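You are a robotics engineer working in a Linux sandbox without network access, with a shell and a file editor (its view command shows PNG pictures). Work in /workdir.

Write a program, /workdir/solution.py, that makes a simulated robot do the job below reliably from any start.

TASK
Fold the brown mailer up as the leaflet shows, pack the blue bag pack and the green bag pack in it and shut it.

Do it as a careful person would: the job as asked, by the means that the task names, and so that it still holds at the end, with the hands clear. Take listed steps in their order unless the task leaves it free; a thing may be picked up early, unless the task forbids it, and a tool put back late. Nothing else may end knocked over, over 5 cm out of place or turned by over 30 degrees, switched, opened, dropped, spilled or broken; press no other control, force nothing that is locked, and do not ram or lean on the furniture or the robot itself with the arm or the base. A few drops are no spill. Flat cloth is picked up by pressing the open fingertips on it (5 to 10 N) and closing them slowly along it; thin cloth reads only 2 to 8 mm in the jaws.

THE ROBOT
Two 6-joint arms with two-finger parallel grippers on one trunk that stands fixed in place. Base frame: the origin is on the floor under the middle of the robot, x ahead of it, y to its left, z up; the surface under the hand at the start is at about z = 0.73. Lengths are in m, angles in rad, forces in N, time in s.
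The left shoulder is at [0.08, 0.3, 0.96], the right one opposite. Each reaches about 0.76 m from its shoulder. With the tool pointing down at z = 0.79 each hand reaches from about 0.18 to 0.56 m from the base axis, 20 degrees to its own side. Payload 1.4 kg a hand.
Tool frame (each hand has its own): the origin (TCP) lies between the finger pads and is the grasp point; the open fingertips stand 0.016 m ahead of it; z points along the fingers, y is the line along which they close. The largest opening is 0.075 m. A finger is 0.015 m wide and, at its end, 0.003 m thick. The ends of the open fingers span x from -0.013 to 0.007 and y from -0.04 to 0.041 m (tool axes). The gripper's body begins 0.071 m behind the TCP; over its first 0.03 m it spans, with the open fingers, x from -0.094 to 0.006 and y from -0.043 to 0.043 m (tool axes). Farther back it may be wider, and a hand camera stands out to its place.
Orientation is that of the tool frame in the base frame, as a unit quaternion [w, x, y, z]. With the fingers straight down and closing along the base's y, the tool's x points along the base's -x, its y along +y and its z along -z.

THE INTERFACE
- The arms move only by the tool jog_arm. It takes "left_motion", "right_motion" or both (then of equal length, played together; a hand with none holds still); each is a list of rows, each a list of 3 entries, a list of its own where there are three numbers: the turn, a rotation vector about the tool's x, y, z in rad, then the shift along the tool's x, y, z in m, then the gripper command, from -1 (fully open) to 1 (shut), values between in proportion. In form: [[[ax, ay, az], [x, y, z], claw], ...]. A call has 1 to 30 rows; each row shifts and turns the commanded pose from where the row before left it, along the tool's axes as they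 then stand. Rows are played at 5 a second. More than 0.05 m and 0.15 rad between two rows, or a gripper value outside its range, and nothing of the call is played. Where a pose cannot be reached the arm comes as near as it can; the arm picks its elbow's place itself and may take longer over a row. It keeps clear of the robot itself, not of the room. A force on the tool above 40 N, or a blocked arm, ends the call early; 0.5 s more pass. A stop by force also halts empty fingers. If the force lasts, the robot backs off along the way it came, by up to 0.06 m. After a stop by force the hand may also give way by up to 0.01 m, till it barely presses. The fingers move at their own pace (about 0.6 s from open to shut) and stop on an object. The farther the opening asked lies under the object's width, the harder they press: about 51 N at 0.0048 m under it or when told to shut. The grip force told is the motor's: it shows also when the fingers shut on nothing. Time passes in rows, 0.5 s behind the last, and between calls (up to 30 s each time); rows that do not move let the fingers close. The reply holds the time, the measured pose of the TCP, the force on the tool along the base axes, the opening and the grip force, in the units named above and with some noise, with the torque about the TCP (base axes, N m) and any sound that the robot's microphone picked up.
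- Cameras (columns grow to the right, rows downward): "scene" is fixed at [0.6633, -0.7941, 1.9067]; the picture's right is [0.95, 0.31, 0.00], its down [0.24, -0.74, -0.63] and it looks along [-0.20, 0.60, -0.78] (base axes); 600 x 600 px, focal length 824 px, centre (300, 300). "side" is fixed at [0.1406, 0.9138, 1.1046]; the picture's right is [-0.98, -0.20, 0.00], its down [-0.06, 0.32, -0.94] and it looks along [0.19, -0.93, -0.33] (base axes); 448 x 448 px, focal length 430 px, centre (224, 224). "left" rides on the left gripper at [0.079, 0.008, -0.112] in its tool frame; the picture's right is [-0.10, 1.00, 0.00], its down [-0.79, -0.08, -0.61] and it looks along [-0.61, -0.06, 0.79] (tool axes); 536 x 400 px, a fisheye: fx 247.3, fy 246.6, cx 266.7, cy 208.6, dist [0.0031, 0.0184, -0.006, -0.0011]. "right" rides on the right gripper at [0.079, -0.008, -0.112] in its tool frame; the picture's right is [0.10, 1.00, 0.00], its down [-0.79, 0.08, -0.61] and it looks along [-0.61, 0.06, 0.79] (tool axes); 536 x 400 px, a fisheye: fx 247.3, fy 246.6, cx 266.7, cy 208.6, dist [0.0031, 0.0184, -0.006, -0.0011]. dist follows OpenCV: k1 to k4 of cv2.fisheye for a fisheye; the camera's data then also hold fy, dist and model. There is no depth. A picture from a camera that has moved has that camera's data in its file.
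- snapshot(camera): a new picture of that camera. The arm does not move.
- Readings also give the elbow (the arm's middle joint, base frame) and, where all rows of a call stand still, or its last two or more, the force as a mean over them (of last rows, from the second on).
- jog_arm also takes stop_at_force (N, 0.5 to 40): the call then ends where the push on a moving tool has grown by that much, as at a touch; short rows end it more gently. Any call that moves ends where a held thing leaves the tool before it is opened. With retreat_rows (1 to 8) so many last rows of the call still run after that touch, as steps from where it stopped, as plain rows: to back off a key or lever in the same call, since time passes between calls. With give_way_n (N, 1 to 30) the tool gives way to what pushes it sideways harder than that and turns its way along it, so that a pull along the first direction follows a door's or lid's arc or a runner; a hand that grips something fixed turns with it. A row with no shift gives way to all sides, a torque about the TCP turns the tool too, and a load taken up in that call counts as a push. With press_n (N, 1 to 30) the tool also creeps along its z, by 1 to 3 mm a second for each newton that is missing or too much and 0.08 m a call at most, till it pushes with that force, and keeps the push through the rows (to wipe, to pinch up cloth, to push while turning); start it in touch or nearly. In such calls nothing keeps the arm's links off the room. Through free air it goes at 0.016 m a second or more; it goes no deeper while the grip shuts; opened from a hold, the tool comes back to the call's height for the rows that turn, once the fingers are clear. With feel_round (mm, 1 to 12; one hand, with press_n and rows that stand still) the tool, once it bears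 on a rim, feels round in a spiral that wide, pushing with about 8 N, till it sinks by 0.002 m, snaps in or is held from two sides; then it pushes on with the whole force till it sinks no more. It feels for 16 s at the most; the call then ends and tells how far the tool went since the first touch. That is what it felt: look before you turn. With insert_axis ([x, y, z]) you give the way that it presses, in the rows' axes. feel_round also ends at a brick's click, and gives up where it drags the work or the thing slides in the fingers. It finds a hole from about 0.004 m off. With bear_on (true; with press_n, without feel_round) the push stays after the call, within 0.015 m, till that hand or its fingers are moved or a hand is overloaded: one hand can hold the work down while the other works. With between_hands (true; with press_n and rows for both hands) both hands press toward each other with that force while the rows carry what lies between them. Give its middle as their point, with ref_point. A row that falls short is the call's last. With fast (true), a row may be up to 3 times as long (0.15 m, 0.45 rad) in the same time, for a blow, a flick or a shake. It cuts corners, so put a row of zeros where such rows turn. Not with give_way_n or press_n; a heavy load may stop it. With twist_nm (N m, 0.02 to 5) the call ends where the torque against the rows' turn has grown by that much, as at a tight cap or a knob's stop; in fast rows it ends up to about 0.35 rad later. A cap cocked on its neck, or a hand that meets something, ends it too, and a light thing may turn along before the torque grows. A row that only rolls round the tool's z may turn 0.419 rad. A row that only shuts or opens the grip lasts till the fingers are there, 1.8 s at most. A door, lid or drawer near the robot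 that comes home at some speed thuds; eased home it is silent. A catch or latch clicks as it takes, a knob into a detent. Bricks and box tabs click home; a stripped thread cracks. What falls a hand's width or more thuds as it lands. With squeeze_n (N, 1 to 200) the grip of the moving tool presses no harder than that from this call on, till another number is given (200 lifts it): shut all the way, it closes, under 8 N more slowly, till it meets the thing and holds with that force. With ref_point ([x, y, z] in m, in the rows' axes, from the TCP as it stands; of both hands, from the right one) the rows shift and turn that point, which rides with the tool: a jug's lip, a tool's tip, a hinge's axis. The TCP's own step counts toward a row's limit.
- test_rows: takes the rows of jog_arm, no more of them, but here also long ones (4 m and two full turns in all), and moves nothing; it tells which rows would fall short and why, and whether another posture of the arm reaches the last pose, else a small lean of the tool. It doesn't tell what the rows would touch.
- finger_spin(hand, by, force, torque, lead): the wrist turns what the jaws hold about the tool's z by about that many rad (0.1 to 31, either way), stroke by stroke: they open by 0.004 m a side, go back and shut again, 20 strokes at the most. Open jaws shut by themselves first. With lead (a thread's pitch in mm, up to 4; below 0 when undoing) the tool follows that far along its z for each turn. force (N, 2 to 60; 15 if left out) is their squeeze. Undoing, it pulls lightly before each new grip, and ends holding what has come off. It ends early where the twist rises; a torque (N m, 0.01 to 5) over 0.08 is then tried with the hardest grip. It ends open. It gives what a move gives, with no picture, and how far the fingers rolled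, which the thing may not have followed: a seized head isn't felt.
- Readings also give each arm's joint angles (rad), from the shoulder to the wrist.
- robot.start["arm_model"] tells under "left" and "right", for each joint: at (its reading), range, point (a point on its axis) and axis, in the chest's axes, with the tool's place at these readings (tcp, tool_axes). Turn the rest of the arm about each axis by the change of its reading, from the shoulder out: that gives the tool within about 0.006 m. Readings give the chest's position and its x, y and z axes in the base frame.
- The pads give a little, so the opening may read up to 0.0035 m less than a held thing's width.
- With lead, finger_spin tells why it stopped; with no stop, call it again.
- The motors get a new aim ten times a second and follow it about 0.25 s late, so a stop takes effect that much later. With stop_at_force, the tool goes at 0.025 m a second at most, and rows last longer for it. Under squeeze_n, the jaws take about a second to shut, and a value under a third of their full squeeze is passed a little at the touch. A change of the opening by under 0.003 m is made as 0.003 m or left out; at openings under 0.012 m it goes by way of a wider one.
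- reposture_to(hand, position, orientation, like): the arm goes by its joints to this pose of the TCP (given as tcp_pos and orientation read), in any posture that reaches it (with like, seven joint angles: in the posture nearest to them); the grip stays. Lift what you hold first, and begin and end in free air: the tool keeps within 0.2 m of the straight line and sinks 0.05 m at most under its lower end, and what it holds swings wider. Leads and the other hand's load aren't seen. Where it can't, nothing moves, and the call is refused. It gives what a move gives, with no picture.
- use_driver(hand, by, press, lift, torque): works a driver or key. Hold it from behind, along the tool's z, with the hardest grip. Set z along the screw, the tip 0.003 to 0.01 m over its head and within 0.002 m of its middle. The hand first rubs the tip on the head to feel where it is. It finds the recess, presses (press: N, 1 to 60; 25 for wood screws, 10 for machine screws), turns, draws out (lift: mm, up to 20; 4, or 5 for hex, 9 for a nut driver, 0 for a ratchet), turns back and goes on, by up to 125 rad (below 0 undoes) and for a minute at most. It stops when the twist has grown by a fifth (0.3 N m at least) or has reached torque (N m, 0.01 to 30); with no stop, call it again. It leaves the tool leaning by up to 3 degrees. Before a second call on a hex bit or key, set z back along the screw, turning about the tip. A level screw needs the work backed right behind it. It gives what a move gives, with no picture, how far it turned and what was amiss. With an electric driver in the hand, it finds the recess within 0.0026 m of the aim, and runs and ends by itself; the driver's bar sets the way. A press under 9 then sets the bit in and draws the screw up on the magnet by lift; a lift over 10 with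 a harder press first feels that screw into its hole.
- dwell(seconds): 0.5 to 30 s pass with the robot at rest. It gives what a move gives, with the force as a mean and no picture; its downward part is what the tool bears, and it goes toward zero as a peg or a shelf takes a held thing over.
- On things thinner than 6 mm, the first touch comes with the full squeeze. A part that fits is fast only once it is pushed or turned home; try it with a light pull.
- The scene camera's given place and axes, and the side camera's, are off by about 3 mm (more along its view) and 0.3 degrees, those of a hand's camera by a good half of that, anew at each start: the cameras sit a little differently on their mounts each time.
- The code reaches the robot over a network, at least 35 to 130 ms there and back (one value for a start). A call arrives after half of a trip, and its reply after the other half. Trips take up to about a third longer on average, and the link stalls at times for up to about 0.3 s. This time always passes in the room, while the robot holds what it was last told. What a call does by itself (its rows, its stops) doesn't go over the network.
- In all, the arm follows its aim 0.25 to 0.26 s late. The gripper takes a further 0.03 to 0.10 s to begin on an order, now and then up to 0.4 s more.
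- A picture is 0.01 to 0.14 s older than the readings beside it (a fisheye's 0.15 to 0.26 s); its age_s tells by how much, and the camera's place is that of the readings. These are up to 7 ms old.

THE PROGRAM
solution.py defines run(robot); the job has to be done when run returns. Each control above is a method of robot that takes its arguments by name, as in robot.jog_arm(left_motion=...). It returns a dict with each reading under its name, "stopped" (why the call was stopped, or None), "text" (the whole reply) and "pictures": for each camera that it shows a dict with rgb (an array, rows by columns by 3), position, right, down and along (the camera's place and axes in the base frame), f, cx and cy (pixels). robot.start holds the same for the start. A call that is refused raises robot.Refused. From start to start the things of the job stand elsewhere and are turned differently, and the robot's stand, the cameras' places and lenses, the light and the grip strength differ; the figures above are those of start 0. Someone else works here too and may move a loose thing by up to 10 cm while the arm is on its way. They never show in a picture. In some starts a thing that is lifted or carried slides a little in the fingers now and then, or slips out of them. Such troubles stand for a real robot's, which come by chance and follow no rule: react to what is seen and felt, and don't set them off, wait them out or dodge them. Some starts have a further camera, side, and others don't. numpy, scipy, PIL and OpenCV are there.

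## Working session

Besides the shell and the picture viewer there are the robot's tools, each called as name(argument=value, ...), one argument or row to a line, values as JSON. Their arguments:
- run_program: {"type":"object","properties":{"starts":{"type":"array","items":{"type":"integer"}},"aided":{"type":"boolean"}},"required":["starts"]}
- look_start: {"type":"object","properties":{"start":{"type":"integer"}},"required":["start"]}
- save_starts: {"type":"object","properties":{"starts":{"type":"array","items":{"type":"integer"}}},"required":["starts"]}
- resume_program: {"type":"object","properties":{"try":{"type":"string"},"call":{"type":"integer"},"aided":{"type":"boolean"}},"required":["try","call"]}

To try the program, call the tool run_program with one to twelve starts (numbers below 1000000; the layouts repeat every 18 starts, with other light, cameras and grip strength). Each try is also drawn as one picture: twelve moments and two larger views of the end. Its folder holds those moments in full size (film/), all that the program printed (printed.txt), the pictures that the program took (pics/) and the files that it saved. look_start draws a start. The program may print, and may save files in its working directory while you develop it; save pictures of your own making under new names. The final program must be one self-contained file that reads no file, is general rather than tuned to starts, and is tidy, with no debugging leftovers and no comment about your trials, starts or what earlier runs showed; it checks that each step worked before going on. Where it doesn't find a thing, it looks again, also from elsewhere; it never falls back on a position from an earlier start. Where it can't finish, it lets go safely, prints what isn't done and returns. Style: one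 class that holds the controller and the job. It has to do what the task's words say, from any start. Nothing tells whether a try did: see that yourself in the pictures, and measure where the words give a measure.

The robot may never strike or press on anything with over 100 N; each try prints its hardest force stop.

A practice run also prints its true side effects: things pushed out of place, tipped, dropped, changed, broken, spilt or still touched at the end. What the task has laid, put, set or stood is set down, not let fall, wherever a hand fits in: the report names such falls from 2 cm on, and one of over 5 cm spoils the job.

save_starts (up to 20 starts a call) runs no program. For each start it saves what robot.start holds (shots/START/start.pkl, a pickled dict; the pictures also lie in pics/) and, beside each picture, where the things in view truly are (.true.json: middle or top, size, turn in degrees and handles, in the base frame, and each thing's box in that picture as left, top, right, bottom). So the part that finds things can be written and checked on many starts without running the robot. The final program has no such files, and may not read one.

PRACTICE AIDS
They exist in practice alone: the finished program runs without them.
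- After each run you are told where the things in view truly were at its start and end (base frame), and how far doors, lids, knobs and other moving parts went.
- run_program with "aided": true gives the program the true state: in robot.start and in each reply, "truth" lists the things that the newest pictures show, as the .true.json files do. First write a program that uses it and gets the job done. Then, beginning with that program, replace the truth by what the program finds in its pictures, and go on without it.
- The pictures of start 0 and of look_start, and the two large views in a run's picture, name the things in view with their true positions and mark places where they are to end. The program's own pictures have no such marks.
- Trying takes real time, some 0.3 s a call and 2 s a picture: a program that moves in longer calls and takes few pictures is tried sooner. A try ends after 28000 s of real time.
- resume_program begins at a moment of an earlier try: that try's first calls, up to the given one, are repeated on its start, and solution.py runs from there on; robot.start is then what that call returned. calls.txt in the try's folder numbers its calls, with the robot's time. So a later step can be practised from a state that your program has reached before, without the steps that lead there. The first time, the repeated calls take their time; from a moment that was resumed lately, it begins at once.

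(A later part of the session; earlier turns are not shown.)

run_program(
  starts=[18,19,20,21,22,23,24,25,26],
  aided=true,
)

```text
start 18: the program ran to its end; ended at 1187 s after 437 calls; force stops 0; side effects: none; picture: runs/061_start18/film.png
truly, at the start (base frame, m): brown mailer middle [0.349, 0.043, 0.731], turned 68.0 degrees; blue bag pack middle [0.283, 0.397, 0.738], turned 19.0 degrees; brown mailer inside top [0.345, 0.044, 0.733], turned 68.0 degrees; green bag pack middle [0.537, -0.073, 0.738], turned 99.0 degrees; brown mailer right back ear middle [0.314, 0.179, 0.731], turned to 0.0 degrees (shut 90.0, open 0.0); brown mailer right lid wing middle [0.233, 0.2, 0.731], turned to 0.0 degrees (shut 90.0, open 0.0); brown mailer right inner wall middle [0.418, 0.218, 0.731], turned to 0.0 degrees (shut 90.0, open 0.0); brown mailer right wall top middle [0.406, 0.188, 0.731], turned to 0.0 degrees (shut 90.0, open 0.0); brown mailer right outer wall middle [0.394, 0.157, 0.731], turned to -0.0 degrees (shut 90.0, open 0.0); brown mailer back wall middle [0.271, 0.074, 0.731], turned to -0.0 degrees (shut 90.0, open 0.0); brown mailer lid middle [0.195, 0.104, 0.731], turned to -0.0 degrees (shut 90.0, open 0.0); brown mailer right front ear middle [0.467, 0.119, 0.731], turned to -0.0 degrees (shut 90.0, open 0.0); brown mailer tuck flap middle [0.122, 0.132, 0.731], turned to -0.0 degrees (shut 90.0, open 0.0); brown mailer front wall middle [0.426, 0.012, 0.731], turned to 0.0 degrees (shut 90.0, open 0.0); brown mailer left inner wall middle [0.28, -0.132, 0.731], turned to 0.0 degrees (shut 90.0, open 0.0); brown mailer left lid wing middle [0.157, 0.008, 0.731], turned to 0.0 degrees (shut 90.0, open 0.0)
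truly, at the end (base frame, m): brown mailer middle [0.462, -0.042, 0.731], turned 9.0 degrees; blue bag pack middle [0.463, -0.031, 0.741], turned 8.0 degrees; brown mailer inside top [0.461, -0.038, 0.733], turned 9.0 degrees; green bag pack middle [0.459, -0.018, 0.758], turned -171.0 degrees; brown mailer left front ear middle [0.377, -0.086, 0.76], turned to 89.5 degrees (shut 90.0, open 0.0); brown mailer left wall top middle [0.372, -0.056, 0.791], turned to 80.9 degrees (shut 90.0, open 0.0); brown mailer front wall middle [0.47, -0.096, 0.761], turned to 89.3 degrees (shut 90.0, open 0.0); brown mailer left outer wall middle [0.369, -0.057, 0.761], turned to 89.6 degrees (shut 90.0, open 0.0); brown mailer left inner wall middle [0.376, -0.056, 0.763], turned to 98.3 degrees (shut 90.0, open 0.0); brown mailer left lid wing middle [0.385, -0.053, 0.767], turned to 103.2 degrees (shut 90.0, open 0.0); brown mailer left back ear middle [0.368, -0.027, 0.759], turned to 89.5 degrees (shut 90.0, open 0.0); brown mailer lid middle [0.461, -0.041, 0.788], turned to 91.5 degrees (shut 90.0, open 0.0); brown mailer back wall middle [0.453, 0.011, 0.761], turned to 91.1 degrees (shut 90.0, open 0.0); brown mailer right front ear middle [0.555, -0.058, 0.76], turned to 89.5 degrees (shut 90.0, open 0.0)
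truly, parts that move: brown mailer right back ear turns from 90 (shut) to 0 (open) degrees: 0 at the start, -20.8 to 139.1 on the way, 89.5 at the end; brown mailer right lid wing turns from 90 (shut) to 0 (open) degrees: 0 at the start, 0 to 172 on the way, 103.2 at the end; brown mailer right inner wall turns from 90 (shut) to 0 (open) degrees: 0 at the start, -0.1 to 112.5 on the way, 97.6 at the end; brown mailer right wall top turns from 90 (shut) to 0 (open) degrees: 0 at the start, 0 to 98.3 on the way, 81.6 at the end; brown mailer right outer wall turns from 90 (shut) to 0 (open) degrees: -0 at the start, -0.1 to 90.4 on the way, 89.6 at the end; brown mailer back wall turns from 90 (shut) to 0 (open) degrees: -0 at the start, -0 to 148.7 on the way, 91.1 at the end; brown mailer lid turns from 90 (shut) to 0 (open) degrees: -0 at the start, -1.5 to 91.5 on the way, 91.5 at the end; brown mailer right front ear turns from 90 (shut) to 0 (open) degrees: -0 at the start, -21.6 to 146.9 on the way, 89.5 at the end
The mailer is folded, packed and shut.

start 19: the program ran to its end; ended at 1197 s after 420 calls; force stops 0; side effects: none; picture: runs/061_start19/film.png
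truly, at the start (base frame, m): brown mailer middle [0.295, -0.028, 0.731], turned -123.0 degrees; blue bag pack middle [0.411, 0.255, 0.738], turned 143.0 degrees; brown mailer inside top [0.299, -0.03, 0.733], turned -123.0 degrees; green bag pack middle [0.487, -0.384, 0.738], turned 65.0 degrees; brown mailer left outer wall middle [0.363, 0.075, 0.731], turned to -0.0 degrees (shut 90.0, open 0.0); brown mailer left front ear middle [0.289, 0.112, 0.731], turned to -0.0 degrees (shut 90.0, open 0.0); brown mailer left wall top middle [0.381, 0.103, 0.731], turned to 0.0 degrees (shut 90.0, open 0.0); brown mailer left inner wall middle [0.398, 0.13, 0.731], turned to 0.0 degrees (shut 90.0, open 0.0); brown mailer left back ear middle [0.426, 0.023, 0.731], turned to 0.0 degrees (shut 90.0, open 0.0); brown mailer front wall middle [0.226, 0.018, 0.731], turned to 0.0 degrees (shut 90.0, open 0.0); brown mailer back wall middle [0.365, -0.073, 0.731], turned to -0.0 degrees (shut 90.0, open 0.0); brown mailer right back ear middle [0.302, -0.168, 0.731], turned to 0.0 degrees (shut 90.0, open 0.0); brown mailer right outer wall middle [0.228, -0.131, 0.731], turned to -0.0 degrees (shut 90.0, open 0.0); brown mailer left lid wing middle [0.491, -0.032, 0.731], turned to 0.0 degrees (shut 90.0, open 0.0); brown mailer right wall top middle [0.21, -0.158, 0.731], turned to 0.0 degrees (shut 90.0, open 0.0); brown mailer right lid wing middle [0.378, -0.205, 0.731], turned to 0.0 degrees (shut 90.0, open 0.0)
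truly, at the end (base frame, m): brown mailer middle [0.466, -0.018, 0.731], turned 8.0 degrees; blue bag pack middle [0.458, -0.019, 0.741], turned -170.0 degrees; brown mailer inside top [0.465, -0.014, 0.733], turned 8.0 degrees; green bag pack middle [0.467, -0.017, 0.758], turned -170.0 degrees; brown mailer left front ear middle [0.38, -0.06, 0.76], turned to 89.5 degrees (shut 90.0, open 0.0); brown mailer left wall top middle [0.376, -0.03, 0.791], turned to 81.0 degrees (shut 90.0, open 0.0); brown mailer front wall middle [0.473, -0.071, 0.761], turned to 89.3 degrees (shut 90.0, open 0.0); brown mailer tuck flap middle [0.472, -0.068, 0.76], turned to 88.1 degrees (shut 90.0, open 0.0); brown mailer left outer wall middle [0.373, -0.03, 0.761], turned to 89.6 degrees (shut 90.0, open 0.0); brown mailer left inner wall middle [0.38, -0.029, 0.763], turned to 98.2 degrees (shut 90.0, open 0.0); brown mailer left lid wing middle [0.389, -0.027, 0.767], turned to 103.2 degrees (shut 90.0, open 0.0); brown mailer lid middle [0.466, -0.017, 0.788], turned to 91.4 degrees (shut 90.0, open 0.0); brown mailer left back ear middle [0.372, 0.0, 0.759], turned to 89.5 degrees (shut 90.0, open 0.0); brown mailer back wall middle [0.459, 0.035, 0.761], turned to 91.1 degrees (shut 90.0, open 0.0)
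truly, parts that move: brown mailer left outer wall turns from 90 (shut) to 0 (open) degrees: -0 at the start, -0 to 90.5 on the way, 89.6 at the end; brown mailer left front ear turns from 90 (shut) to 0 (open) degrees: -0 at the start, -24.2 to 153.4 on the way, 89.5 at the end; brown mailer left wall top turns from 90 (shut) to 0 (open) degrees: 0 at the start, -0.5 to 95.5 on the way, 81 at the end; brown mailer left inner wall turns from 90 (shut) to 0 (open) degrees: 0 at the start, -0.4 to 109.3 on the way, 98.2 at the end; brown mailer left back ear turns from 90 (shut) to 0 (open) degrees: 0 at the start, -19 to 153.3 on the way, 89.5 at the end; brown mailer front wall turns from 90 (shut) to 0 (open) degrees: 0 at the start, 0 to 146.7 on the way, 89.3 at the end; brown mailer back wall turns from 90 (shut) to 0 (open) degrees: -0 at the start, -0.2 to 148.2 on the way, 91.1 at the end; brown mailer right back ear turns from 90 (shut) to 0 (open) degrees: 0 at the start, -26.6 to 150.3 on the way, 89.5 at the end
The mailer is folded, packed and shut.

start 20: the program ran to its end; ended at 1147 s after 403 calls; force stops 0; side effects: none; picture: runs/061_start20/film.png
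truly, at the start (base frame, m): brown mailer middle [0.435, -0.049, 0.731], turned -158.0 degrees; blue bag pack middle [0.552, 0.258, 0.738], turned -71.0 degrees; brown mailer inside top [0.437, -0.052, 0.733], turned -158.0 degrees; green bag pack middle [0.317, -0.287, 0.738], turned -96.0 degrees; brown mailer front wall middle [0.404, 0.029, 0.731], turned to 0.0 degrees (shut 90.0, open 0.0); brown mailer right front ear middle [0.299, -0.015, 0.731], turned to -0.0 degrees (shut 90.0, open 0.0); brown mailer right wall top middle [0.291, -0.107, 0.731], turned to 0.0 degrees (shut 90.0, open 0.0); brown mailer right inner wall middle [0.261, -0.119, 0.731], turned to 0.0 degrees (shut 90.0, open 0.0); brown mailer right outer wall middle [0.321, -0.095, 0.731], turned to -0.0 degrees (shut 90.0, open 0.0); brown mailer right back ear middle [0.361, -0.167, 0.731], turned to 0.0 degrees (shut 90.0, open 0.0); brown mailer right lid wing middle [0.402, -0.241, 0.731], turned to 0.0 degrees (shut 90.0, open 0.0); brown mailer left front ear middle [0.51, 0.07, 0.731], turned to -0.0 degrees (shut 90.0, open 0.0); brown mailer back wall middle [0.467, -0.126, 0.731], turned to -0.0 degrees (shut 90.0, open 0.0); brown mailer lid middle [0.498, -0.202, 0.731], turned to -0.0 degrees (shut 90.0, open 0.0); brown mailer left outer wall middle [0.549, -0.002, 0.731], turned to -0.0 degrees (shut 90.0, open 0.0); brown mailer left wall top middle [0.58, 0.01, 0.731], turned to 0.0 degrees (shut 90.0, open 0.0)
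truly, at the end (base frame, m): brown mailer middle [0.447, -0.033, 0.731], turned 12.0 degrees; blue bag pack middle [0.445, -0.035, 0.741], turned 10.0 degrees; brown mailer inside top [0.446, -0.029, 0.733], turned 12.0 degrees; green bag pack middle [0.446, -0.036, 0.758], turned 12.0 degrees; brown mailer left front ear middle [0.365, -0.081, 0.76], turned to 89.5 degrees (shut 90.0, open 0.0); brown mailer left wall top middle [0.359, -0.051, 0.791], turned to 80.9 degrees (shut 90.0, open 0.0); brown mailer left outer wall middle [0.355, -0.052, 0.761], turned to 89.6 degrees (shut 90.0, open 0.0); brown mailer front wall middle [0.458, -0.086, 0.761], turned to 89.3 degrees (shut 90.0, open 0.0); brown mailer left inner wall middle [0.362, -0.051, 0.763], turned to 98.3 degrees (shut 90.0, open 0.0); brown mailer tuck flap middle [0.457, -0.083, 0.76], turned to 88.1 degrees (shut 90.0, open 0.0); brown mailer left lid wing middle [0.371, -0.048, 0.767], turned to 103.3 degrees (shut 90.0, open 0.0); brown mailer left back ear middle [0.353, -0.022, 0.759], turned to 89.5 degrees (shut 90.0, open 0.0); brown mailer lid middle [0.447, -0.032, 0.788], turned to 91.5 degrees (shut 90.0, open 0.0); brown mailer back wall middle [0.436, 0.02, 0.761], turned to 91.1 degrees (shut 90.0, open 0.0); brown mailer right front ear middle [0.541, -0.044, 0.76], turned to 89.5 degrees (shut 90.0, open 0.0)
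truly, parts that move: brown mailer front wall turns from 90 (shut) to 0 (open) degrees: 0 at the start, 0 to 145.6 on the way, 89.3 at the end; brown mailer right front ear turns from 90 (shut) to 0 (open) degrees: -0 at the start, -21.1 to 144.5 on the way, 89.5 at the end; brown mailer right wall top turns from 90 (shut) to 0 (open) degrees: 0 at the start, 0 to 95.1 on the way, 81 at the end; brown mailer right inner wall turns from 90 (shut) to 0 (open) degrees: 0 at the start, 0 to 111.5 on the way, 98.2 at the end; brown mailer right outer wall turns from 90 (shut) to 0 (open) degrees: -0 at the start, -0 to 90.4 on the way, 89.6 at the end; brown mailer right back ear turns from 90 (shut) to 0 (open) degrees: 0 at the start, -26.6 to 149 on the way, 89.5 at the end; brown mailer right lid wing turns from 90 (shut) to 0 (open) degrees: 0 at the start, -2.1 to 172 on the way, 103.3 at the end; brown mailer left front ear turns from 90 (shut) to 0 (open) degrees: -0 at the start, -21.1 to 142.6 on the way, 89.5 at the end
The mailer is folded, packed and shut.

start 21: the program ran to its end; ended at 1178 s after 454 calls; force stops 0; side effects: none; picture: runs/061_start21/film.png
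truly, at the start (base frame, m): brown mailer middle [0.485, -0.023, 0.731], turned -90.0 degrees; blue bag pack middle [0.484, 0.349, 0.738], turned 135.0 degrees; brown mailer inside top [0.489, -0.023, 0.733], turned -90.0 degrees; green bag pack middle [0.613, -0.371, 0.738], turned -159.0 degrees; brown mailer right front ear middle [0.403, -0.137, 0.731], turned to -0.0 degrees (shut 90.0, open 0.0); brown mailer front wall middle [0.402, -0.023, 0.731], turned to 0.0 degrees (shut 90.0, open 0.0); brown mailer right outer wall middle [0.485, -0.146, 0.731], turned to -0.0 degrees (shut 90.0, open 0.0); brown mailer right wall top middle [0.485, -0.179, 0.731], turned to 0.0 degrees (shut 90.0, open 0.0); brown mailer right inner wall middle [0.485, -0.211, 0.731], turned to 0.0 degrees (shut 90.0, open 0.0); brown mailer left front ear middle [0.404, 0.091, 0.731], turned to -0.0 degrees (shut 90.0, open 0.0); brown mailer right back ear middle [0.567, -0.137, 0.731], turned to 0.0 degrees (shut 90.0, open 0.0); brown mailer back wall middle [0.569, -0.023, 0.731], turned to -0.0 degrees (shut 90.0, open 0.0); brown mailer left outer wall middle [0.486, 0.1, 0.731], turned to -0.0 degrees (shut 90.0, open 0.0); brown mailer left wall top middle [0.486, 0.133, 0.731], turned to 0.0 degrees (shut 90.0, open 0.0); brown mailer left inner wall middle [0.486, 0.165, 0.731], turned to 0.0 degrees (shut 90.0, open 0.0); brown mailer right lid wing middle [0.651, -0.127, 0.731], turned to 0.0 degrees (shut 90.0, open 0.0)
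truly, at the end (base frame, m): brown mailer middle [0.449, -0.024, 0.731], turned 13.0 degrees; blue bag pack middle [0.448, -0.024, 0.741], turned -165.0 degrees; brown mailer inside top [0.448, -0.02, 0.733], turned 13.0 degrees; green bag pack middle [0.454, -0.028, 0.758], turned 14.0 degrees; brown mailer left front ear middle [0.368, -0.073, 0.76], turned to 89.5 degrees (shut 90.0, open 0.0); brown mailer left wall top middle [0.361, -0.044, 0.791], turned to 81.0 degrees (shut 90.0, open 0.0); brown mailer left outer wall middle [0.358, -0.044, 0.761], turned to 89.6 degrees (shut 90.0, open 0.0); brown mailer left inner wall middle [0.365, -0.043, 0.763], turned to 98.2 degrees (shut 90.0, open 0.0); brown mailer front wall middle [0.461, -0.077, 0.761], turned to 89.3 degrees (shut 90.0, open 0.0); brown mailer left lid wing middle [0.374, -0.04, 0.767], turned to 103.2 degrees (shut 90.0, open 0.0); brown mailer tuck flap middle [0.461, -0.074, 0.76], turned to 88.2 degrees (shut 90.0, open 0.0); brown mailer left back ear middle [0.355, -0.015, 0.759], turned to 89.5 degrees (shut 90.0, open 0.0); brown mailer lid middle [0.449, -0.023, 0.788], turned to 91.4 degrees (shut 90.0, open 0.0); brown mailer back wall middle [0.438, 0.028, 0.761], turned to 91.1 degrees (shut 90.0, open 0.0)
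truly, parts that move: brown mailer right front ear turns from 90 (shut) to 0 (open) degrees: -0 at the start, -20.2 to 149.2 on the way, 89.5 at the end; brown mailer front wall turns from 90 (shut) to 0 (open) degrees: 0 at the start, 0 to 145.2 on the way, 89.3 at the end; brown mailer right outer wall turns from 90 (shut) to 0 (open) degrees: -0 at the start, -0 to 90.4 on the way, 89.6 at the end; brown mailer right wall top turns from 90 (shut) to 0 (open) degrees: 0 at the start, -0.1 to 98.1 on the way, 81.4 at the end; brown mailer right inner wall turns from 90 (shut) to 0 (open) degrees: 0 at the start, 0 to 112.7 on the way, 97.8 at the end; brown mailer left front ear turns from 90 (shut) to 0 (open) degrees: -0 at the start, -20.2 to 136.1 on the way, 89.5 at the end; brown mailer right back ear turns from 90 (shut) to 0 (open) degrees: 0 at the start, -24.7 to 150.5 on the way, 89.5 at the end; brown mailer back wall turns from 90 (shut) to 0 (open) degrees: -0 at the start, -0.1 to 148.2 on the way, 91.1 at the end
Setback: the edge of the front wall is not pinched.
The mailer is folded, packed and shut.

start 22: the program ran to its end; ended at 1071 s after 392 calls; force stops 0; side effects: none; picture: runs/061_start22/film.png
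truly, at the start (base frame, m): brown mailer middle [0.333, -0.014, 0.731], turned -70.0 degrees; blue bag pack middle [0.328, 0.343, 0.738], turned 163.0 degrees; brown mailer inside top [0.337, -0.013, 0.733], turned -70.0 degrees; green bag pack middle [0.518, -0.204, 0.738], turned 70.0 degrees; brown mailer left back ear middle [0.37, 0.121, 0.731], turned to 0.0 degrees (shut 90.0, open 0.0); brown mailer left inner wall middle [0.268, 0.162, 0.731], turned to 0.0 degrees (shut 90.0, open 0.0); brown mailer left wall top middle [0.279, 0.132, 0.731], turned to 0.0 degrees (shut 90.0, open 0.0); brown mailer left outer wall middle [0.29, 0.101, 0.731], turned to -0.0 degrees (shut 90.0, open 0.0); brown mailer left lid wing middle [0.453, 0.141, 0.731], turned to 0.0 degrees (shut 90.0, open 0.0); brown mailer left front ear middle [0.216, 0.064, 0.731], turned to -0.0 degrees (shut 90.0, open 0.0); brown mailer back wall middle [0.411, 0.015, 0.731], turned to -0.0 degrees (shut 90.0, open 0.0); brown mailer lid middle [0.488, 0.044, 0.731], turned to -0.0 degrees (shut 90.0, open 0.0); brown mailer tuck flap middle [0.561, 0.071, 0.731], turned to -0.0 degrees (shut 90.0, open 0.0); brown mailer front wall middle [0.255, -0.043, 0.731], turned to 0.0 degrees (shut 90.0, open 0.0); brown mailer right back ear middle [0.449, -0.092, 0.731], turned to 0.0 degrees (shut 90.0, open 0.0); brown mailer right lid wing middle [0.525, -0.053, 0.731], turned to 0.0 degrees (shut 90.0, open 0.0)
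truly, at the end (base frame, m): brown mailer middle [0.438, -0.032, 0.731], turned 12.0 degrees; blue bag pack middle [0.437, -0.035, 0.741], turned -168.0 degrees; brown mailer inside top [0.437, -0.028, 0.733], turned 12.0 degrees; green bag pack middle [0.438, -0.035, 0.758], turned -169.0 degrees; brown mailer left front ear middle [0.355, -0.08, 0.76], turned to 89.5 degrees (shut 90.0, open 0.0); brown mailer left wall top middle [0.349, -0.05, 0.791], turned to 81.1 degrees (shut 90.0, open 0.0); brown mailer front wall middle [0.448, -0.085, 0.761], turned to 89.3 degrees (shut 90.0, open 0.0); brown mailer left outer wall middle [0.346, -0.051, 0.761], turned to 89.6 degrees (shut 90.0, open 0.0); brown mailer tuck flap middle [0.448, -0.082, 0.76], turned to 88.1 degrees (shut 90.0, open 0.0); brown mailer left inner wall middle [0.353, -0.049, 0.763], turned to 98.1 degrees (shut 90.0, open 0.0); brown mailer left lid wing middle [0.362, -0.047, 0.767], turned to 103.3 degrees (shut 90.0, open 0.0); brown mailer left back ear middle [0.343, -0.021, 0.759], turned to 89.5 degrees (shut 90.0, open 0.0); brown mailer lid middle [0.437, -0.032, 0.788], turned to 91.5 degrees (shut 90.0, open 0.0); brown mailer back wall middle [0.427, 0.02, 0.761], turned to 91.0 degrees (shut 90.0, open 0.0); brown mailer right front ear middle [0.532, -0.044, 0.76], turned to 89.5 degrees (shut 90.0, open 0.0)
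truly, parts that move: brown mailer left back ear turns from 90 (shut) to 0 (open) degrees: 0 at the start, -25.6 to 150.1 on the way, 89.5 at the end; brown mailer left inner wall turns from 90 (shut) to 0 (open) degrees: 0 at the start, 0 to 110.2 on the way, 98.1 at the end; brown mailer left wall top turns from 90 (shut) to 0 (open) degrees: 0 at the start, 0 to 98.3 on the way, 81.1 at the end; brown mailer left outer wall turns from 90 (shut) to 0 (open) degrees: -0 at the start, -0 to 90.4 on the way, 89.6 at the end; brown mailer left lid wing turns from 90 (shut) to 0 (open) degrees: 0 at the start, -3.6 to 172 on the way, 103.3 at the end; brown mailer left front ear turns from 90 (shut) to 0 (open) degrees: -0 at the start, -19.8 to 145.8 on the way, 89.5 at the end; brown mailer back wall turns from 90 (shut) to 0 (open) degrees: -0 at the start, -0 to 148.3 on the way, 91 at the end; brown mailer lid turns from 90 (shut) to 0 (open) degrees: -0 at the start, -1.3 to 91.5 on the way, 91.5 at the end
The mailer is folded, packed and shut.

start 23: the program ran to its end; ended at 1385 s after 579 calls; force stops 1, the hardest at 40 N; side effects: none; picture: runs/061_start23/film.png
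truly, at the start (base frame, m): brown mailer middle [0.353, 0.128, 0.731], turned 142.0 degrees; blue bag pack middle [0.431, 0.421, 0.738], turned 2.0 degrees; brown mailer inside top [0.35, 0.125, 0.733], turned 142.0 degrees; green bag pack middle [0.402, -0.294, 0.738], turned 122.0 degrees; brown mailer right front ear middle [0.315, 0.263, 0.731], turned to -0.0 degrees (shut 90.0, open 0.0); brown mailer right inner wall middle [0.205, 0.245, 0.731], turned to -0.0 degrees (shut 90.0, open 0.0); brown mailer right wall top middle [0.231, 0.225, 0.731], turned to -0.0 degrees (shut 90.0, open 0.0); brown mailer left lid wing middle [0.331, -0.066, 0.731], turned to 0.0 degrees (shut 90.0, open 0.0); brown mailer right outer wall middle [0.256, 0.204, 0.731], turned to -0.0 degrees (shut 90.0, open 0.0)
truly, at the end (base frame, m): brown mailer middle [0.479, -0.028, 0.731], turned 15.0 degrees; blue bag pack middle [0.476, -0.032, 0.741], turned 17.0 degrees; brown mailer inside top [0.478, -0.024, 0.733], turned 15.0 degrees; green bag pack middle [0.479, -0.026, 0.758], turned 17.0 degrees; brown mailer left front ear middle [0.4, -0.081, 0.76], turned to 89.5 degrees (shut 90.0, open 0.0); brown mailer left wall top middle [0.392, -0.051, 0.791], turned to 81.4 degrees (shut 90.0, open 0.0); brown mailer left lid wing middle [0.406, -0.051, 0.797], turned to 103.1 degrees (shut 90.0, open 0.0); brown mailer tuck flap middle [0.491, -0.072, 0.814], turned to 104.5 degrees (shut 90.0, open 0.0); brown mailer left outer wall middle [0.389, -0.052, 0.761], turned to 89.6 degrees (shut 90.0, open 0.0); brown mailer left inner wall middle [0.396, -0.05, 0.763], turned to 97.8 degrees (shut 90.0, open 0.0); brown mailer front wall middle [0.493, -0.081, 0.761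], turned to 89.5 degrees (shut 90.0, open 0.0); brown mailer left back ear middle [0.384, -0.022, 0.759], turned to 89.5 degrees (shut 90.0, open 0.0); brown mailer lid middle [0.477, -0.022, 0.815], turned to 61.3 degrees (shut 90.0, open 0.0); brown mailer back wall middle [0.466, 0.023, 0.761], turned to 90.8 degrees (shut 90.0, open 0.0)
truly, parts that move: brown mailer right front ear turns from 90 (shut) to 0 (open) degrees: -0 at the start, -21.8 to 149.6 on the way, 89.5 at the end; brown mailer right inner wall turns from 90 (shut) to 0 (open) degrees: -0 at the start, -0 to 113.6 on the way, 98.6 at the end; brown mailer right wall top turns from 90 (shut) to 0 (open) degrees: -0 at the start, -0 to 98.2 on the way, 80.6 at the end; brown mailer left lid wing turns from 90 (shut) to 0 (open) degrees: 0 at the start, 0 to 172 on the way, 103.1 at the end; brown mailer right outer wall turns from 90 (shut) to 0 (open) degrees: -0 at the start, -0 to 90.5 on the way, 89.6 at the end; brown mailer front wall turns from 90 (shut) to 0 (open) degrees: 0 at the start, 0 to 145.8 on the way, 89.5 at the end; brown mailer right back ear turns from 90 (shut) to 0 (open) degrees: 0 at the start, -27.7 to 153.2 on the way, 89.5 at the end; brown mailer left front ear turns from 90 (shut) to 0 (open) degrees: -0 at the start, -21.8 to 145.7 on the way, 89.5 at the end
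Setback: stopped in row 17 (right hand): the force on the tool passed its limit at 40 N (the readings are from after the stop).
Setback: reach.
Setback: reach.
Setback: reach.
Stopped, because the panel lid does not stay folded. Not done: shut the lid.

start 24: the program ran to its end; ended at 1117 s after 413 calls; force stops 0; side effects: none; picture: runs/061_start24/film.png
truly, at the start (base frame, m): brown mailer middle [0.421, -0.064, 0.731], turned -150.0 degrees; blue bag pack middle [0.547, 0.271, 0.738], turned -121.0 degrees; brown mailer inside top [0.423, -0.068, 0.733], turned -150.0 degrees; green bag pack middle [0.423, -0.384, 0.738], turned -179.0 degrees; brown mailer right back ear middle [0.364, -0.192, 0.731], turned to 0.0 degrees (shut 90.0, open 0.0); brown mailer right lid wing middle [0.415, -0.26, 0.731], turned to 0.0 degrees (shut 90.0, open 0.0); brown mailer right outer wall middle [0.315, -0.126, 0.731], turned to -0.0 degrees (shut 90.0, open 0.0); brown mailer right wall top middle [0.286, -0.142, 0.731], turned to 0.0 degrees (shut 90.0, open 0.0); brown mailer back wall middle [0.463, -0.137, 0.731], turned to -0.0 degrees (shut 90.0, open 0.0); brown mailer lid middle [0.504, -0.207, 0.731], turned to -0.0 degrees (shut 90.0, open 0.0); brown mailer right inner wall middle [0.258, -0.159, 0.731], turned to 0.0 degrees (shut 90.0, open 0.0); brown mailer tuck flap middle [0.544, -0.275, 0.731], turned to -0.0 degrees (shut 90.0, open 0.0); brown mailer right front ear middle [0.282, -0.05, 0.731], turned to -0.0 degrees (shut 90.0, open 0.0); brown mailer left lid wing middle [0.594, -0.156, 0.731], turned to 0.0 degrees (shut 90.0, open 0.0); brown mailer front wall middle [0.379, 0.008, 0.731], turned to 0.0 degrees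 (shut 90.0, open 0.0); brown mailer left back ear middle [0.561, -0.078, 0.731], turned to 0.0 degrees (shut 90.0, open 0.0)
truly, at the end (base frame, m): brown mailer middle [0.256, -0.381, 0.731], turned -1.0 degrees; blue bag pack middle [0.263, -0.386, 0.741], turned 177.0 degrees; brown mailer inside top [0.256, -0.377, 0.733], turned -1.0 degrees; green bag pack middle [0.282, -0.401, 0.758], turned 0.0 degrees; brown mailer tuck flap middle [0.256, -0.379, 0.895], turned to 67.5 degrees (shut 90.0, open 0.0); brown mailer right lid wing middle [0.334, -0.363, 0.836], turned to 102.9 degrees (shut 90.0, open 0.0); brown mailer lid middle [0.257, -0.34, 0.841], turned to 15.0 degrees (shut 90.0, open 0.0); brown mailer right wall top middle [0.346, -0.383, 0.791], turned to 80.7 degrees (shut 90.0, open 0.0); brown mailer left lid wing middle [0.179, -0.359, 0.836], turned to 103.0 degrees (shut 90.0, open 0.0); brown mailer right inner wall middle [0.343, -0.383, 0.763], turned to 98.5 degrees (shut 90.0, open 0.0); brown mailer right outer wall middle [0.35, -0.383, 0.761], turned to 89.6 degrees (shut 90.0, open 0.0); brown mailer right front ear middle [0.345, -0.414, 0.76], turned to 89.5 degrees (shut 90.0, open 0.0); brown mailer right back ear middle [0.347, -0.353, 0.76], turned to 89.5 degrees (shut 90.0, open 0.0); brown mailer front wall middle [0.255, -0.435, 0.761], turned to 90.0 degrees (shut 90.0, open 0.0); brown mailer back wall middle [0.257, -0.327, 0.761], turned to 89.7 degrees (shut 90.0, open 0.0); brown mailer left wall top middle [0.166, -0.379, 0.791], turned to 81.0 degrees (shut 90.0, open 0.0)
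truly, parts that move: brown mailer right back ear turns from 90 (shut) to 0 (open) degrees: 0 at the start, -27.8 to 142.3 on the way, 89.5 at the end; brown mailer right lid wing turns from 90 (shut) to 0 (open) degrees: 0 at the start, -3.8 to 172 on the way, 102.9 at the end; brown mailer right outer wall turns from 90 (shut) to 0 (open) degrees: -0 at the start, -0 to 90.4 on the way, 89.6 at the end; brown mailer right wall top turns from 90 (shut) to 0 (open) degrees: 0 at the start, 0 to 94.4 on the way, 80.7 at the end; brown mailer back wall turns from 90 (shut) to 0 (open) degrees: -0 at the start, -0 to 149 on the way, 89.7 at the end; brown mailer lid turns from 90 (shut) to 0 (open) degrees: -0 at the start, -0.8 to 34.1 on the way, 15 at the end; brown mailer right inner wall turns from 90 (shut) to 0 (open) degrees: 0 at the start, 0 to 112.4 on the way, 98.5 at the end; brown mailer tuck flap turns from 90 (shut) to 0 (open) degrees: -0 at the start, -1.4 to 115.7 on the way, 67.5 at the end
Stopped, because the mailer is not seen. Not done: shut the lid.

start 25: the program ran to its end; ended at 1153 s after 477 calls; force stops 0; side effects: none; picture: runs/061_start25/film.png
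truly, at the start (base frame, m): brown mailer middle [0.428, -0.045, 0.731], turned -76.0 degrees; blue bag pack middle [0.487, 0.255, 0.738], turned 167.0 degrees; brown mailer inside top [0.431, -0.044, 0.733], turned -76.0 degrees; green bag pack middle [0.616, -0.266, 0.738], turned 96.0 degrees; brown mailer left front ear middle [0.321, 0.046, 0.731], turned to -0.0 degrees (shut 90.0, open 0.0); brown mailer left wall top middle [0.39, 0.107, 0.731], turned to 0.0 degrees (shut 90.0, open 0.0); brown mailer left inner wall middle [0.383, 0.138, 0.731], turned to 0.0 degrees (shut 90.0, open 0.0); brown mailer left outer wall middle [0.398, 0.075, 0.731], turned to -0.0 degrees (shut 90.0, open 0.0); brown mailer left back ear middle [0.48, 0.085, 0.731], turned to 0.0 degrees (shut 90.0, open 0.0); brown mailer front wall middle [0.347, -0.065, 0.731], turned to 0.0 degrees (shut 90.0, open 0.0); brown mailer back wall middle [0.509, -0.025, 0.731], turned to -0.0 degrees (shut 90.0, open 0.0); brown mailer left lid wing middle [0.564, 0.095, 0.731], turned to 0.0 degrees (shut 90.0, open 0.0); brown mailer right front ear middle [0.375, -0.175, 0.731], turned to -0.0 degrees (shut 90.0, open 0.0); brown mailer lid middle [0.588, -0.005, 0.731], turned to -0.0 degrees (shut 90.0, open 0.0); brown mailer right outer wall middle [0.457, -0.164, 0.731], turned to -0.0 degrees (shut 90.0, open 0.0); brown mailer right back ear middle [0.534, -0.136, 0.731], turned to 0.0 degrees (shut 90.0, open 0.0)
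truly, at the end (base frame, m): brown mailer middle [0.431, -0.004, 0.731], turned -89.0 degrees; blue bag pack middle [0.431, -0.001, 0.741], turned 88.0 degrees; brown mailer inside top [0.435, -0.004, 0.733], turned -89.0 degrees; green bag pack middle [0.427, -0.009, 0.758], turned -91.0 degrees; brown mailer right lid wing middle [0.488, -0.107, 0.843], turned to 0.4 degrees (shut 90.0, open 0.0); brown mailer right wall top middle [0.432, -0.095, 0.791], turned to 80.8 degrees (shut 90.0, open 0.0); brown mailer right front ear middle [0.402, -0.095, 0.76], turned to 89.5 degrees (shut 90.0, open 0.0); brown mailer right outer wall middle [0.432, -0.098, 0.761], turned to 89.6 degrees (shut 90.0, open 0.0); brown mailer left wall top middle [0.43, 0.086, 0.791], turned to 80.6 degrees (shut 90.0, open 0.0); brown mailer right inner wall middle [0.432, -0.091, 0.763], turned to 98.4 degrees (shut 90.0, open 0.0); brown mailer left front ear middle [0.4, 0.085, 0.76], turned to 89.5 degrees (shut 90.0, open 0.0); brown mailer left lid wing middle [0.464, 0.073, 0.844], turned to 102.4 degrees (shut 90.0, open 0.0); brown mailer left outer wall middle [0.43, 0.089, 0.761], turned to 89.6 degrees (shut 90.0, open 0.0); brown mailer right back ear middle [0.463, -0.094, 0.76], turned to 89.5 degrees (shut 90.0, open 0.0); brown mailer left inner wall middle [0.43, 0.082, 0.763], turned to 98.6 degrees (shut 90.0, open 0.0); brown mailer left back ear middle [0.46, 0.086, 0.76], turned to 89.5 degrees (shut 90.0, open 0.0)
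truly, parts that move: brown mailer left front ear turns from 90 (shut) to 0 (open) degrees: -0 at the start, -21 to 141.3 on the way, 89.5 at the end; brown mailer left wall top turns from 90 (shut) to 0 (open) degrees: 0 at the start, 0 to 96.1 on the way, 80.6 at the end; brown mailer left inner wall turns from 90 (shut) to 0 (open) degrees: 0 at the start, 0 to 109.3 on the way, 98.6 at the end; brown mailer left outer wall turns from 90 (shut) to 0 (open) degrees: -0 at the start, -0 to 90.4 on the way, 89.6 at the end; brown mailer left back ear turns from 90 (shut) to 0 (open) degrees: 0 at the start, -24.7 to 148.3 on the way, 89.5 at the end; brown mailer front wall turns from 90 (shut) to 0 (open) degrees: 0 at the start, 0 to 145.6 on the way, 90.3 at the end; brown mailer back wall turns from 90 (shut) to 0 (open) degrees: -0 at the start, -0 to 147.9 on the way, 89.7 at the end; brown mailer left lid wing turns from 90 (shut) to 0 (open) degrees: 0 at the start, -1.7 to 172 on the way, 102.4 at the end
Setback: reach.
Setback: reach.
Setback: reach.
Setback: reach.
Setback: reach.
Stopped, because the panel ('wing', -1) does not stay folded. Not done: fold the wings and the tuck flap; shut the lid.

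start 26: the program ran to its end; ended at 1071 s after 461 calls; force stops 0; side effects: none; picture: runs/061_start26/film.png
truly, at the start (base frame, m): brown mailer middle [0.447, 0.058, 0.731], turned -141.0 degrees; blue bag pack middle [0.526, 0.361, 0.738], turned -81.0 degrees; brown mailer inside top [0.45, 0.055, 0.733], turned -141.0 degrees; green bag pack middle [0.437, -0.307, 0.738], turned 57.0 degrees; brown mailer right inner wall middle [0.3, -0.06, 0.731], turned to 0.0 degrees (shut 90.0, open 0.0); brown mailer right wall top middle [0.325, -0.039, 0.731], turned to 0.0 degrees (shut 90.0, open 0.0); brown mailer right outer wall middle [0.351, -0.019, 0.731], turned to -0.0 degrees (shut 90.0, open 0.0); brown mailer right back ear middle [0.41, -0.077, 0.731], turned to 0.0 degrees (shut 90.0, open 0.0); brown mailer right front ear middle [0.307, 0.051, 0.731], turned to -0.0 degrees (shut 90.0, open 0.0); brown mailer right lid wing middle [0.47, -0.136, 0.731], turned to 0.0 degrees (shut 90.0, open 0.0); brown mailer back wall middle [0.499, -0.007, 0.731], turned to -0.0 degrees (shut 90.0, open 0.0); brown mailer front wall middle [0.395, 0.123, 0.731], turned to 0.0 degrees (shut 90.0, open 0.0); brown mailer lid middle [0.55, -0.071, 0.731], turned to -0.0 degrees (shut 90.0, open 0.0); brown mailer tuck flap middle [0.599, -0.132, 0.731], turned to -0.0 degrees (shut 90.0, open 0.0); brown mailer left back ear middle [0.587, 0.065, 0.731], turned to 0.0 degrees (shut 90.0, open 0.0); brown mailer left outer wall middle [0.543, 0.135, 0.731], turned to -0.0 degrees (shut 90.0, open 0.0)
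truly, at the end (base frame, m): brown mailer middle [0.433, 0.007, 0.731], turned -95.0 degrees; blue bag pack middle [0.429, 0.011, 0.741], turned 85.0 degrees; brown mailer inside top [0.437, 0.007, 0.733], turned -95.0 degrees; green bag pack middle [0.432, 0.005, 0.758], turned 85.0 degrees; brown mailer right lid wing middle [0.481, -0.1, 0.843], turned to -1.2 degrees (shut 90.0, open 0.0); brown mailer right wall top middle [0.426, -0.082, 0.791], turned to 81.6 degrees (shut 90.0, open 0.0); brown mailer left wall top middle [0.441, 0.097, 0.791], turned to 81.6 degrees (shut 90.0, open 0.0); brown mailer left front ear middle [0.41, 0.1, 0.76], turned to 89.5 degrees (shut 90.0, open 0.0); brown mailer left lid wing middle [0.496, 0.106, 0.843], turned to 1.3 degrees (shut 90.0, open 0.0); brown mailer right front ear middle [0.396, -0.08, 0.76], turned to 89.5 degrees (shut 90.0, open 0.0); brown mailer right outer wall middle [0.426, -0.086, 0.761], turned to 89.6 degrees (shut 90.0, open 0.0); brown mailer left outer wall middle [0.441, 0.101, 0.761], turned to 89.6 degrees (shut 90.0, open 0.0); brown mailer right inner wall middle [0.426, -0.079, 0.763], turned to 97.6 degrees (shut 90.0, open 0.0); brown mailer left inner wall middle [0.44, 0.094, 0.763], turned to 97.6 degrees (shut 90.0, open 0.0); brown mailer right back ear middle [0.456, -0.085, 0.76], turned to 89.5 degrees (shut 90.0, open 0.0); brown mailer left back ear middle [0.471, 0.095, 0.76], turned to 89.5 degrees (shut 90.0, open 0.0)
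truly, parts that move: brown mailer right inner wall turns from 90 (shut) to 0 (open) degrees: 0 at the start, 0 to 111.7 on the way, 97.6 at the end; brown mailer right wall top turns from 90 (shut) to 0 (open) degrees: 0 at the start, 0 to 95.1 on the way, 81.6 at the end; brown mailer right outer wall turns from 90 (shut) to 0 (open) degrees: -0 at the start, -0 to 90.4 on the way, 89.6 at the end; brown mailer right back ear turns from 90 (shut) to 0 (open) degrees: 0 at the start, -25.5 to 139.6 on the way, 89.5 at the end; brown mailer right front ear turns from 90 (shut) to 0 (open) degrees: -0 at the start, -20.1 to 148.9 on the way, 89.5 at the end; brown mailer right lid wing turns from 90 (shut) to 0 (open) degrees: 0 at the start, -4.6 to 1.1 on the way, -1.2 at the end; brown mailer back wall turns from 90 (shut) to 0 (open) degrees: -0 at the start, -0.4 to 148.3 on the way, 89.6 at the end; brown mailer front wall turns from 90 (shut) to 0 (open) degrees: 0 at the start, 0 to 145.2 on the way, 89.8 at the end
Setback: the edge of the front wall is not pinched.
Setback: reach.
Setback: reach.
Setback: reach.
Setback: reach.
Setback: reach.
Stopped, because the panel ('wing', 1) does not stay folded. Not done: fold the wings and the tuck flap; shut the lid.
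```

```bash
cd /workdir
cat > lt.sh <<'E'
#!/bin/bash
# lt.sh RUN FROM-MARK [lines] : log after a mark, finished panels hidden
awk -v m="MARK $2" 'index($0,m){p=1} p' runs/$1/full.txt | grep -v -E "\] (camera|blank|near|laid)" | sed -E 's/ [LR](be|fe|i|o|t)=[0-9?-]+//g; s/ z-?0 t0//; s/ (back|front)=(89|9[01])\??//g; s/ [LR]w=10[2-4]\??//g' | cut -c1-${4:-200} | head -${3:-40}
E
chmod +x lt.sh; ./lt.sh 061_start25 fold_wing1 12; ./lt.sh 061_start26 green 10; echo; ./lt.sh 061_start23 fold_wing-1 40;echo;  ./lt.sh 061_start24 fold_wing-1 22
```

```text
MARK fold_wing1 339 t=941.4
[345] look [427.9   0.9   0.5] 0.58 476 err [ 4.9 -3.1  0.5] t0 lid=1(-0)
[348] grip front wall l[-56.5  52.   32.8] F[-3.   4.1  3.5] w2.3 | [422   2   2]
[353] look [431.7   0.8   2.2] 0.65 285 err [6.7 0.8 1.2] t0 lid=1(-0)
REACH 353 right 9 26 [-0.28  1.02  0.81  1.6   0.94  0.52]
[353] WITHDRAW reach
[369] look [431.9   0.9   1.4] 0.74 450 err [ 3.9 -0.1  0.4] t0 lid=1(-1) Rw=2(0)
[372] grip front wall l[-55.1  52.7  35.3] F[-3.9  5.2  5. ] w2.7 | [428  -1   2]
[377] look [433.6  -2.5   2.2] 0.75 256 err [4.6 1.5 0.2] t0 lid=1(-1)
REACH 377 right 8 27 [-0.3   0.97  0.86  1.6   0.97  0.42]
[377] WITHDRAW reach
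[393] look [436.   -2.2   0.5] 0.61 445 err [ 4.  -0.2  0.5] t0 lid=1(-1) Rw=4(0)
MARK green 329 t=875.1
[332] grip front wall r[-52.   47.9  34.5] F[0.5 3.4 2.2] w2.6 | [444 -35 -54] z0 t1
[337] look [438.8  -3.8  -2.1] 0.78 276 err [  1.8 -11.8  -0.1] t0 lid=0(-1)
REACH 337 left 12 26 [-0.22  1.19  0.58  1.6   0.9   0.72]
[337] WITHDRAW reach
[353] look [440.7  -5.5  -4.8] 0.74 435 err [ -0.3 -11.5   0.2] t0 lid=-0(-1) Lw=-2(1)
[356] grip front wall r[-53.8  46.2  34.8] F[-2.8  3.7  2.4] w2.6 | [442   5  -6]
[361] look [437.6  -0.9  -1.9] 0.71 248 err [  0.6 -11.9   0.1] t0 lid=-0(-1)
REACH 361 left 13 26 [-0.2   1.23  0.55  1.59  0.88  0.81]
[361] WITHDRAW reach

MARK fold_wing-1 444 t=1145.2
[452] look [446.8 -53.   99. ] 0.82 449 err [-2.2 -9.   0. ] t0 lid=-0(-1)
[454] grip tuck flap r[ 55.7  29.4 196.5] F[1.2 0.3 5. ] w2.2 | [452 -46 100]
[456] tuck bent r[ 42.2  29.4 163.6] F[ 0.4 -0.8  8.4] w2.2 | [450 -52  98] z12 t12 lid=4 tuck=93
[462] look [453.5 -47.6  99.1] 0.75 487 err [-2.5 -8.6  1.1] t0 lid=0(-1) tuck=49(54)
MARK crease_tuck 462 t=1203.7
[466] lowered r[-29.6   2.2 133. ] F[ 0.6 -0.7  2.8] w50.0 l[54.4  4.7 45.1] F[1.5 2.7 2.7] w0.0 | [456 -39  98] lid=42 tuck=68
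[471] pushed r[ -6.9   3.3 113.4] F[-9.6  5.3  5.4] w50.4 l[54.7  1.3 45.1] F[5.7 2.2 1.2] w0.0 | [456 -39  99] lid=42 tuck=116
[475] down r[-16.8  -1.1  77.4] F[-5.5  0.4  6.8] w50.8 l[54.7  1.3 44.8] F[6.2 1.8 0.2] w0.0 | [459 -38 100] lid=65 tuck=116
STOP 476 stopped in row 10 (right hand): the held thing left the tool; the commanded pose is now the measured one []
[483] look [456.9 -47.2 100.2] 0.83 466 err [-3.1 -9.2  0.2] t0 lid=36(34) tuck=67(68)
[487] lowered r[-27.5   5.7 126. ] F[0.4 0.1 2.9] w50.0 l[56.4 -0.7 45.7] F[2.3 3.6 2.2] w0.0 | [460 -38 100] lid=46 tuck=71
[492] pushed r[ -4.    8.1 117.3] F[-8.6  4.1  6. ] w50.4 l[55.8  1.1 42. ] F[8.3 0.4 1.4] w0.0 | [460 -37 100] lid=43 tuck=116
[496] down r[-16.   -0.5  73.2] F[-5.  -1.4  4. ] w50.4 l[55.8  0.8 41.8] F[7.5 0.8 0. ] w0.0 | [466 -36 102] lid=71 tuck=116
STOP 497 stopped in row 8 (right hand): the held thing left the tool; the commanded pose is now the measured one []
[504] look [464.2 -45.1 102.5] 0.83 439 err [-2.8 -9.1  0.5] t0 lid=40(39) tuck=68(69)
[508] lowered r[-35.8   5.2 111.4] F[ 0.2 -0.2  2.5] w50.0 l[56.7  0.5 44.1] F[2.6 3.7 3.5] w0.0 | [467 -36 102] lid=53 tuck=74
[513] pushed r[-10.8   7.8 100. ] F[-7.   3.5  5.4] w50.4 l[55.6  0.4 41.9] F[5.8 1.4 0.9] w0.0 | [466 -35 102] lid=51 tuck=116
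[517] down r[-15.4   6.2  74.9] F[-6.7  2.1  7.8] w51.1 l[55.8  0.8 41.3] F[ 6.9  2.1 -0.2] w0.0 | [467 -35 102] lid=67 tuck=116
STOP 518 stopped in row 10 (right hand): the held thing left the tool; the commanded pose is now the measured one []
[525] look [466.7 -43.4 103.4] 0.83 436 err [-2.3 -9.4  0.4] t0 lid=41(39) tuck=68(69)
[529] lowered r[-28.8   4.2 123.8] F[-0.4 -1.3  2.1] w50.0 l[57.9  0.1 44.4] F[1.5 3.  2.6] w0.0 | [470 -34 103] lid=46 tuck=73
[534] pushed r[ -1.3   6.  118.5] F[-9.9  3.7  5.1] w50.4 l[57.3  2.4 40.1] F[8.4 2.7 0.4] w0.0 | [471 -33 103] z2 t2 lid=43 tuck=116
[538] down r[-14.   -2.5  75.8] F[-7.2 -0.5  4.5] w50.8 l[56.4  4.  38.7] F[8.6 2.6 1.3] w0.0 | [476 -31 105] lid=69 tuck=116
STOP 539 stopped in row 8 (right hand): the held thing left the tool; the commanded pose is now the measured one []
[546] look [473.1 -39.8 105.5] 0.88 386 err [-2.9 -9.8  0.5] t0 lid=62(62) tuck=102(104)
[550] lowered r[-14.9   2.5 119.8] F[-1.3 -0.6 -2.1] w50.0 l[61.3 -0.2 38.3] F[3.5 2.9 3.3] w0.0 | [475 -25 104] lid=42 tuck=89
[555] pushed r[  3.5   3.8 126.2] F[-6.5  0.   5.5] w50.4 l[58.8  0.5 38.5] F[ 7.6  0.5 -1. ] w0.0 | [478 -29 105] z2 t2 lid=38 tuck=116
[559] down r[-14.    1.7  75.4] F[-5.3  0.3  6.3] w50.8 l[57.9  3.  36.9] F[ 6.5  0.9 -0.6] w0.0 | [479 -29 105] lid=68 tuck=116
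STOP 560 stopped in row 9 (right hand): the held thing left the tool; the commanded pose is now the measured one []
[567] look [476.7 -37.4 105.1] 0.85 407 err [-2.3 -9.4  0.1] t0 lid=62(61) tuck=102(104)
[567] WITHDRAW the panel lid does not stay folded

MARK fold_wing-1 357 t=998.0
[365] look [444.7 -54.7  98.2] 0.73 419 err [2.7 2.3 0.2] t0 lid=0(-1)
[367] grip tuck flap r[ 53.3  29.1 200.6] F[ 2.2 -0.9  5.5] w2.1 | [442 -58  97]
[369] tuck bent r[ 42.   28.3 161.5] F[ 0.4 -0.4  8.6] w2.1 | [443 -63  98] z12 t14 lid=4 tuck=94
[375] look [445.6 -49.9  97.1] 0.71 449 err [1.6 2.1 0.1] t0 lid=1(-1) tuck=48(55)
MARK crease_tuck 375 t=1057.1
[379] lowered r[-30.7  -1.1 140.3] F[ 1.4 -0.1  4.5] w50.0 l[58.6  0.  41.4] F[2.4 3.4 2.8] w0.0 | [446 -50  97] lid=34 tuck=72
[384] pushed r[  7.1  -5.6 127.6] F[-5.7  3.7  3.4] w50.8 l[55.   0.6 41.8] F[5.7 2.3 1.5] w0.0 | [454 -52  99] lid=18 tuck=116
[388] down r[  7.2 -28.1 121.7] F[-5.5  2.2 12. ] w51.1 l[55.3  1.2 40.7] F[6.5 1.6 2.3] w0.0 | [473 -46 105] lid=22 tuck=116
[393] look [445.6 -49.9  97.1] 0.00 364 err [174.6 -34.9  -0.9] t24 lid=96(11) tuck=100(111)
[397] look [445.6 -49.9  97.1] 0.00 379 err [ 84.6 -41.9  -0.9] t24 lid=96(11) tuck=100(111)
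[401] look [445.6 -49.9  97.1] 0.00 339 err [-169.4  -36.9    6.1] t14 lid=96(10) tuck=100(112)
[401] WITHDRAW the mailer is not seen
```

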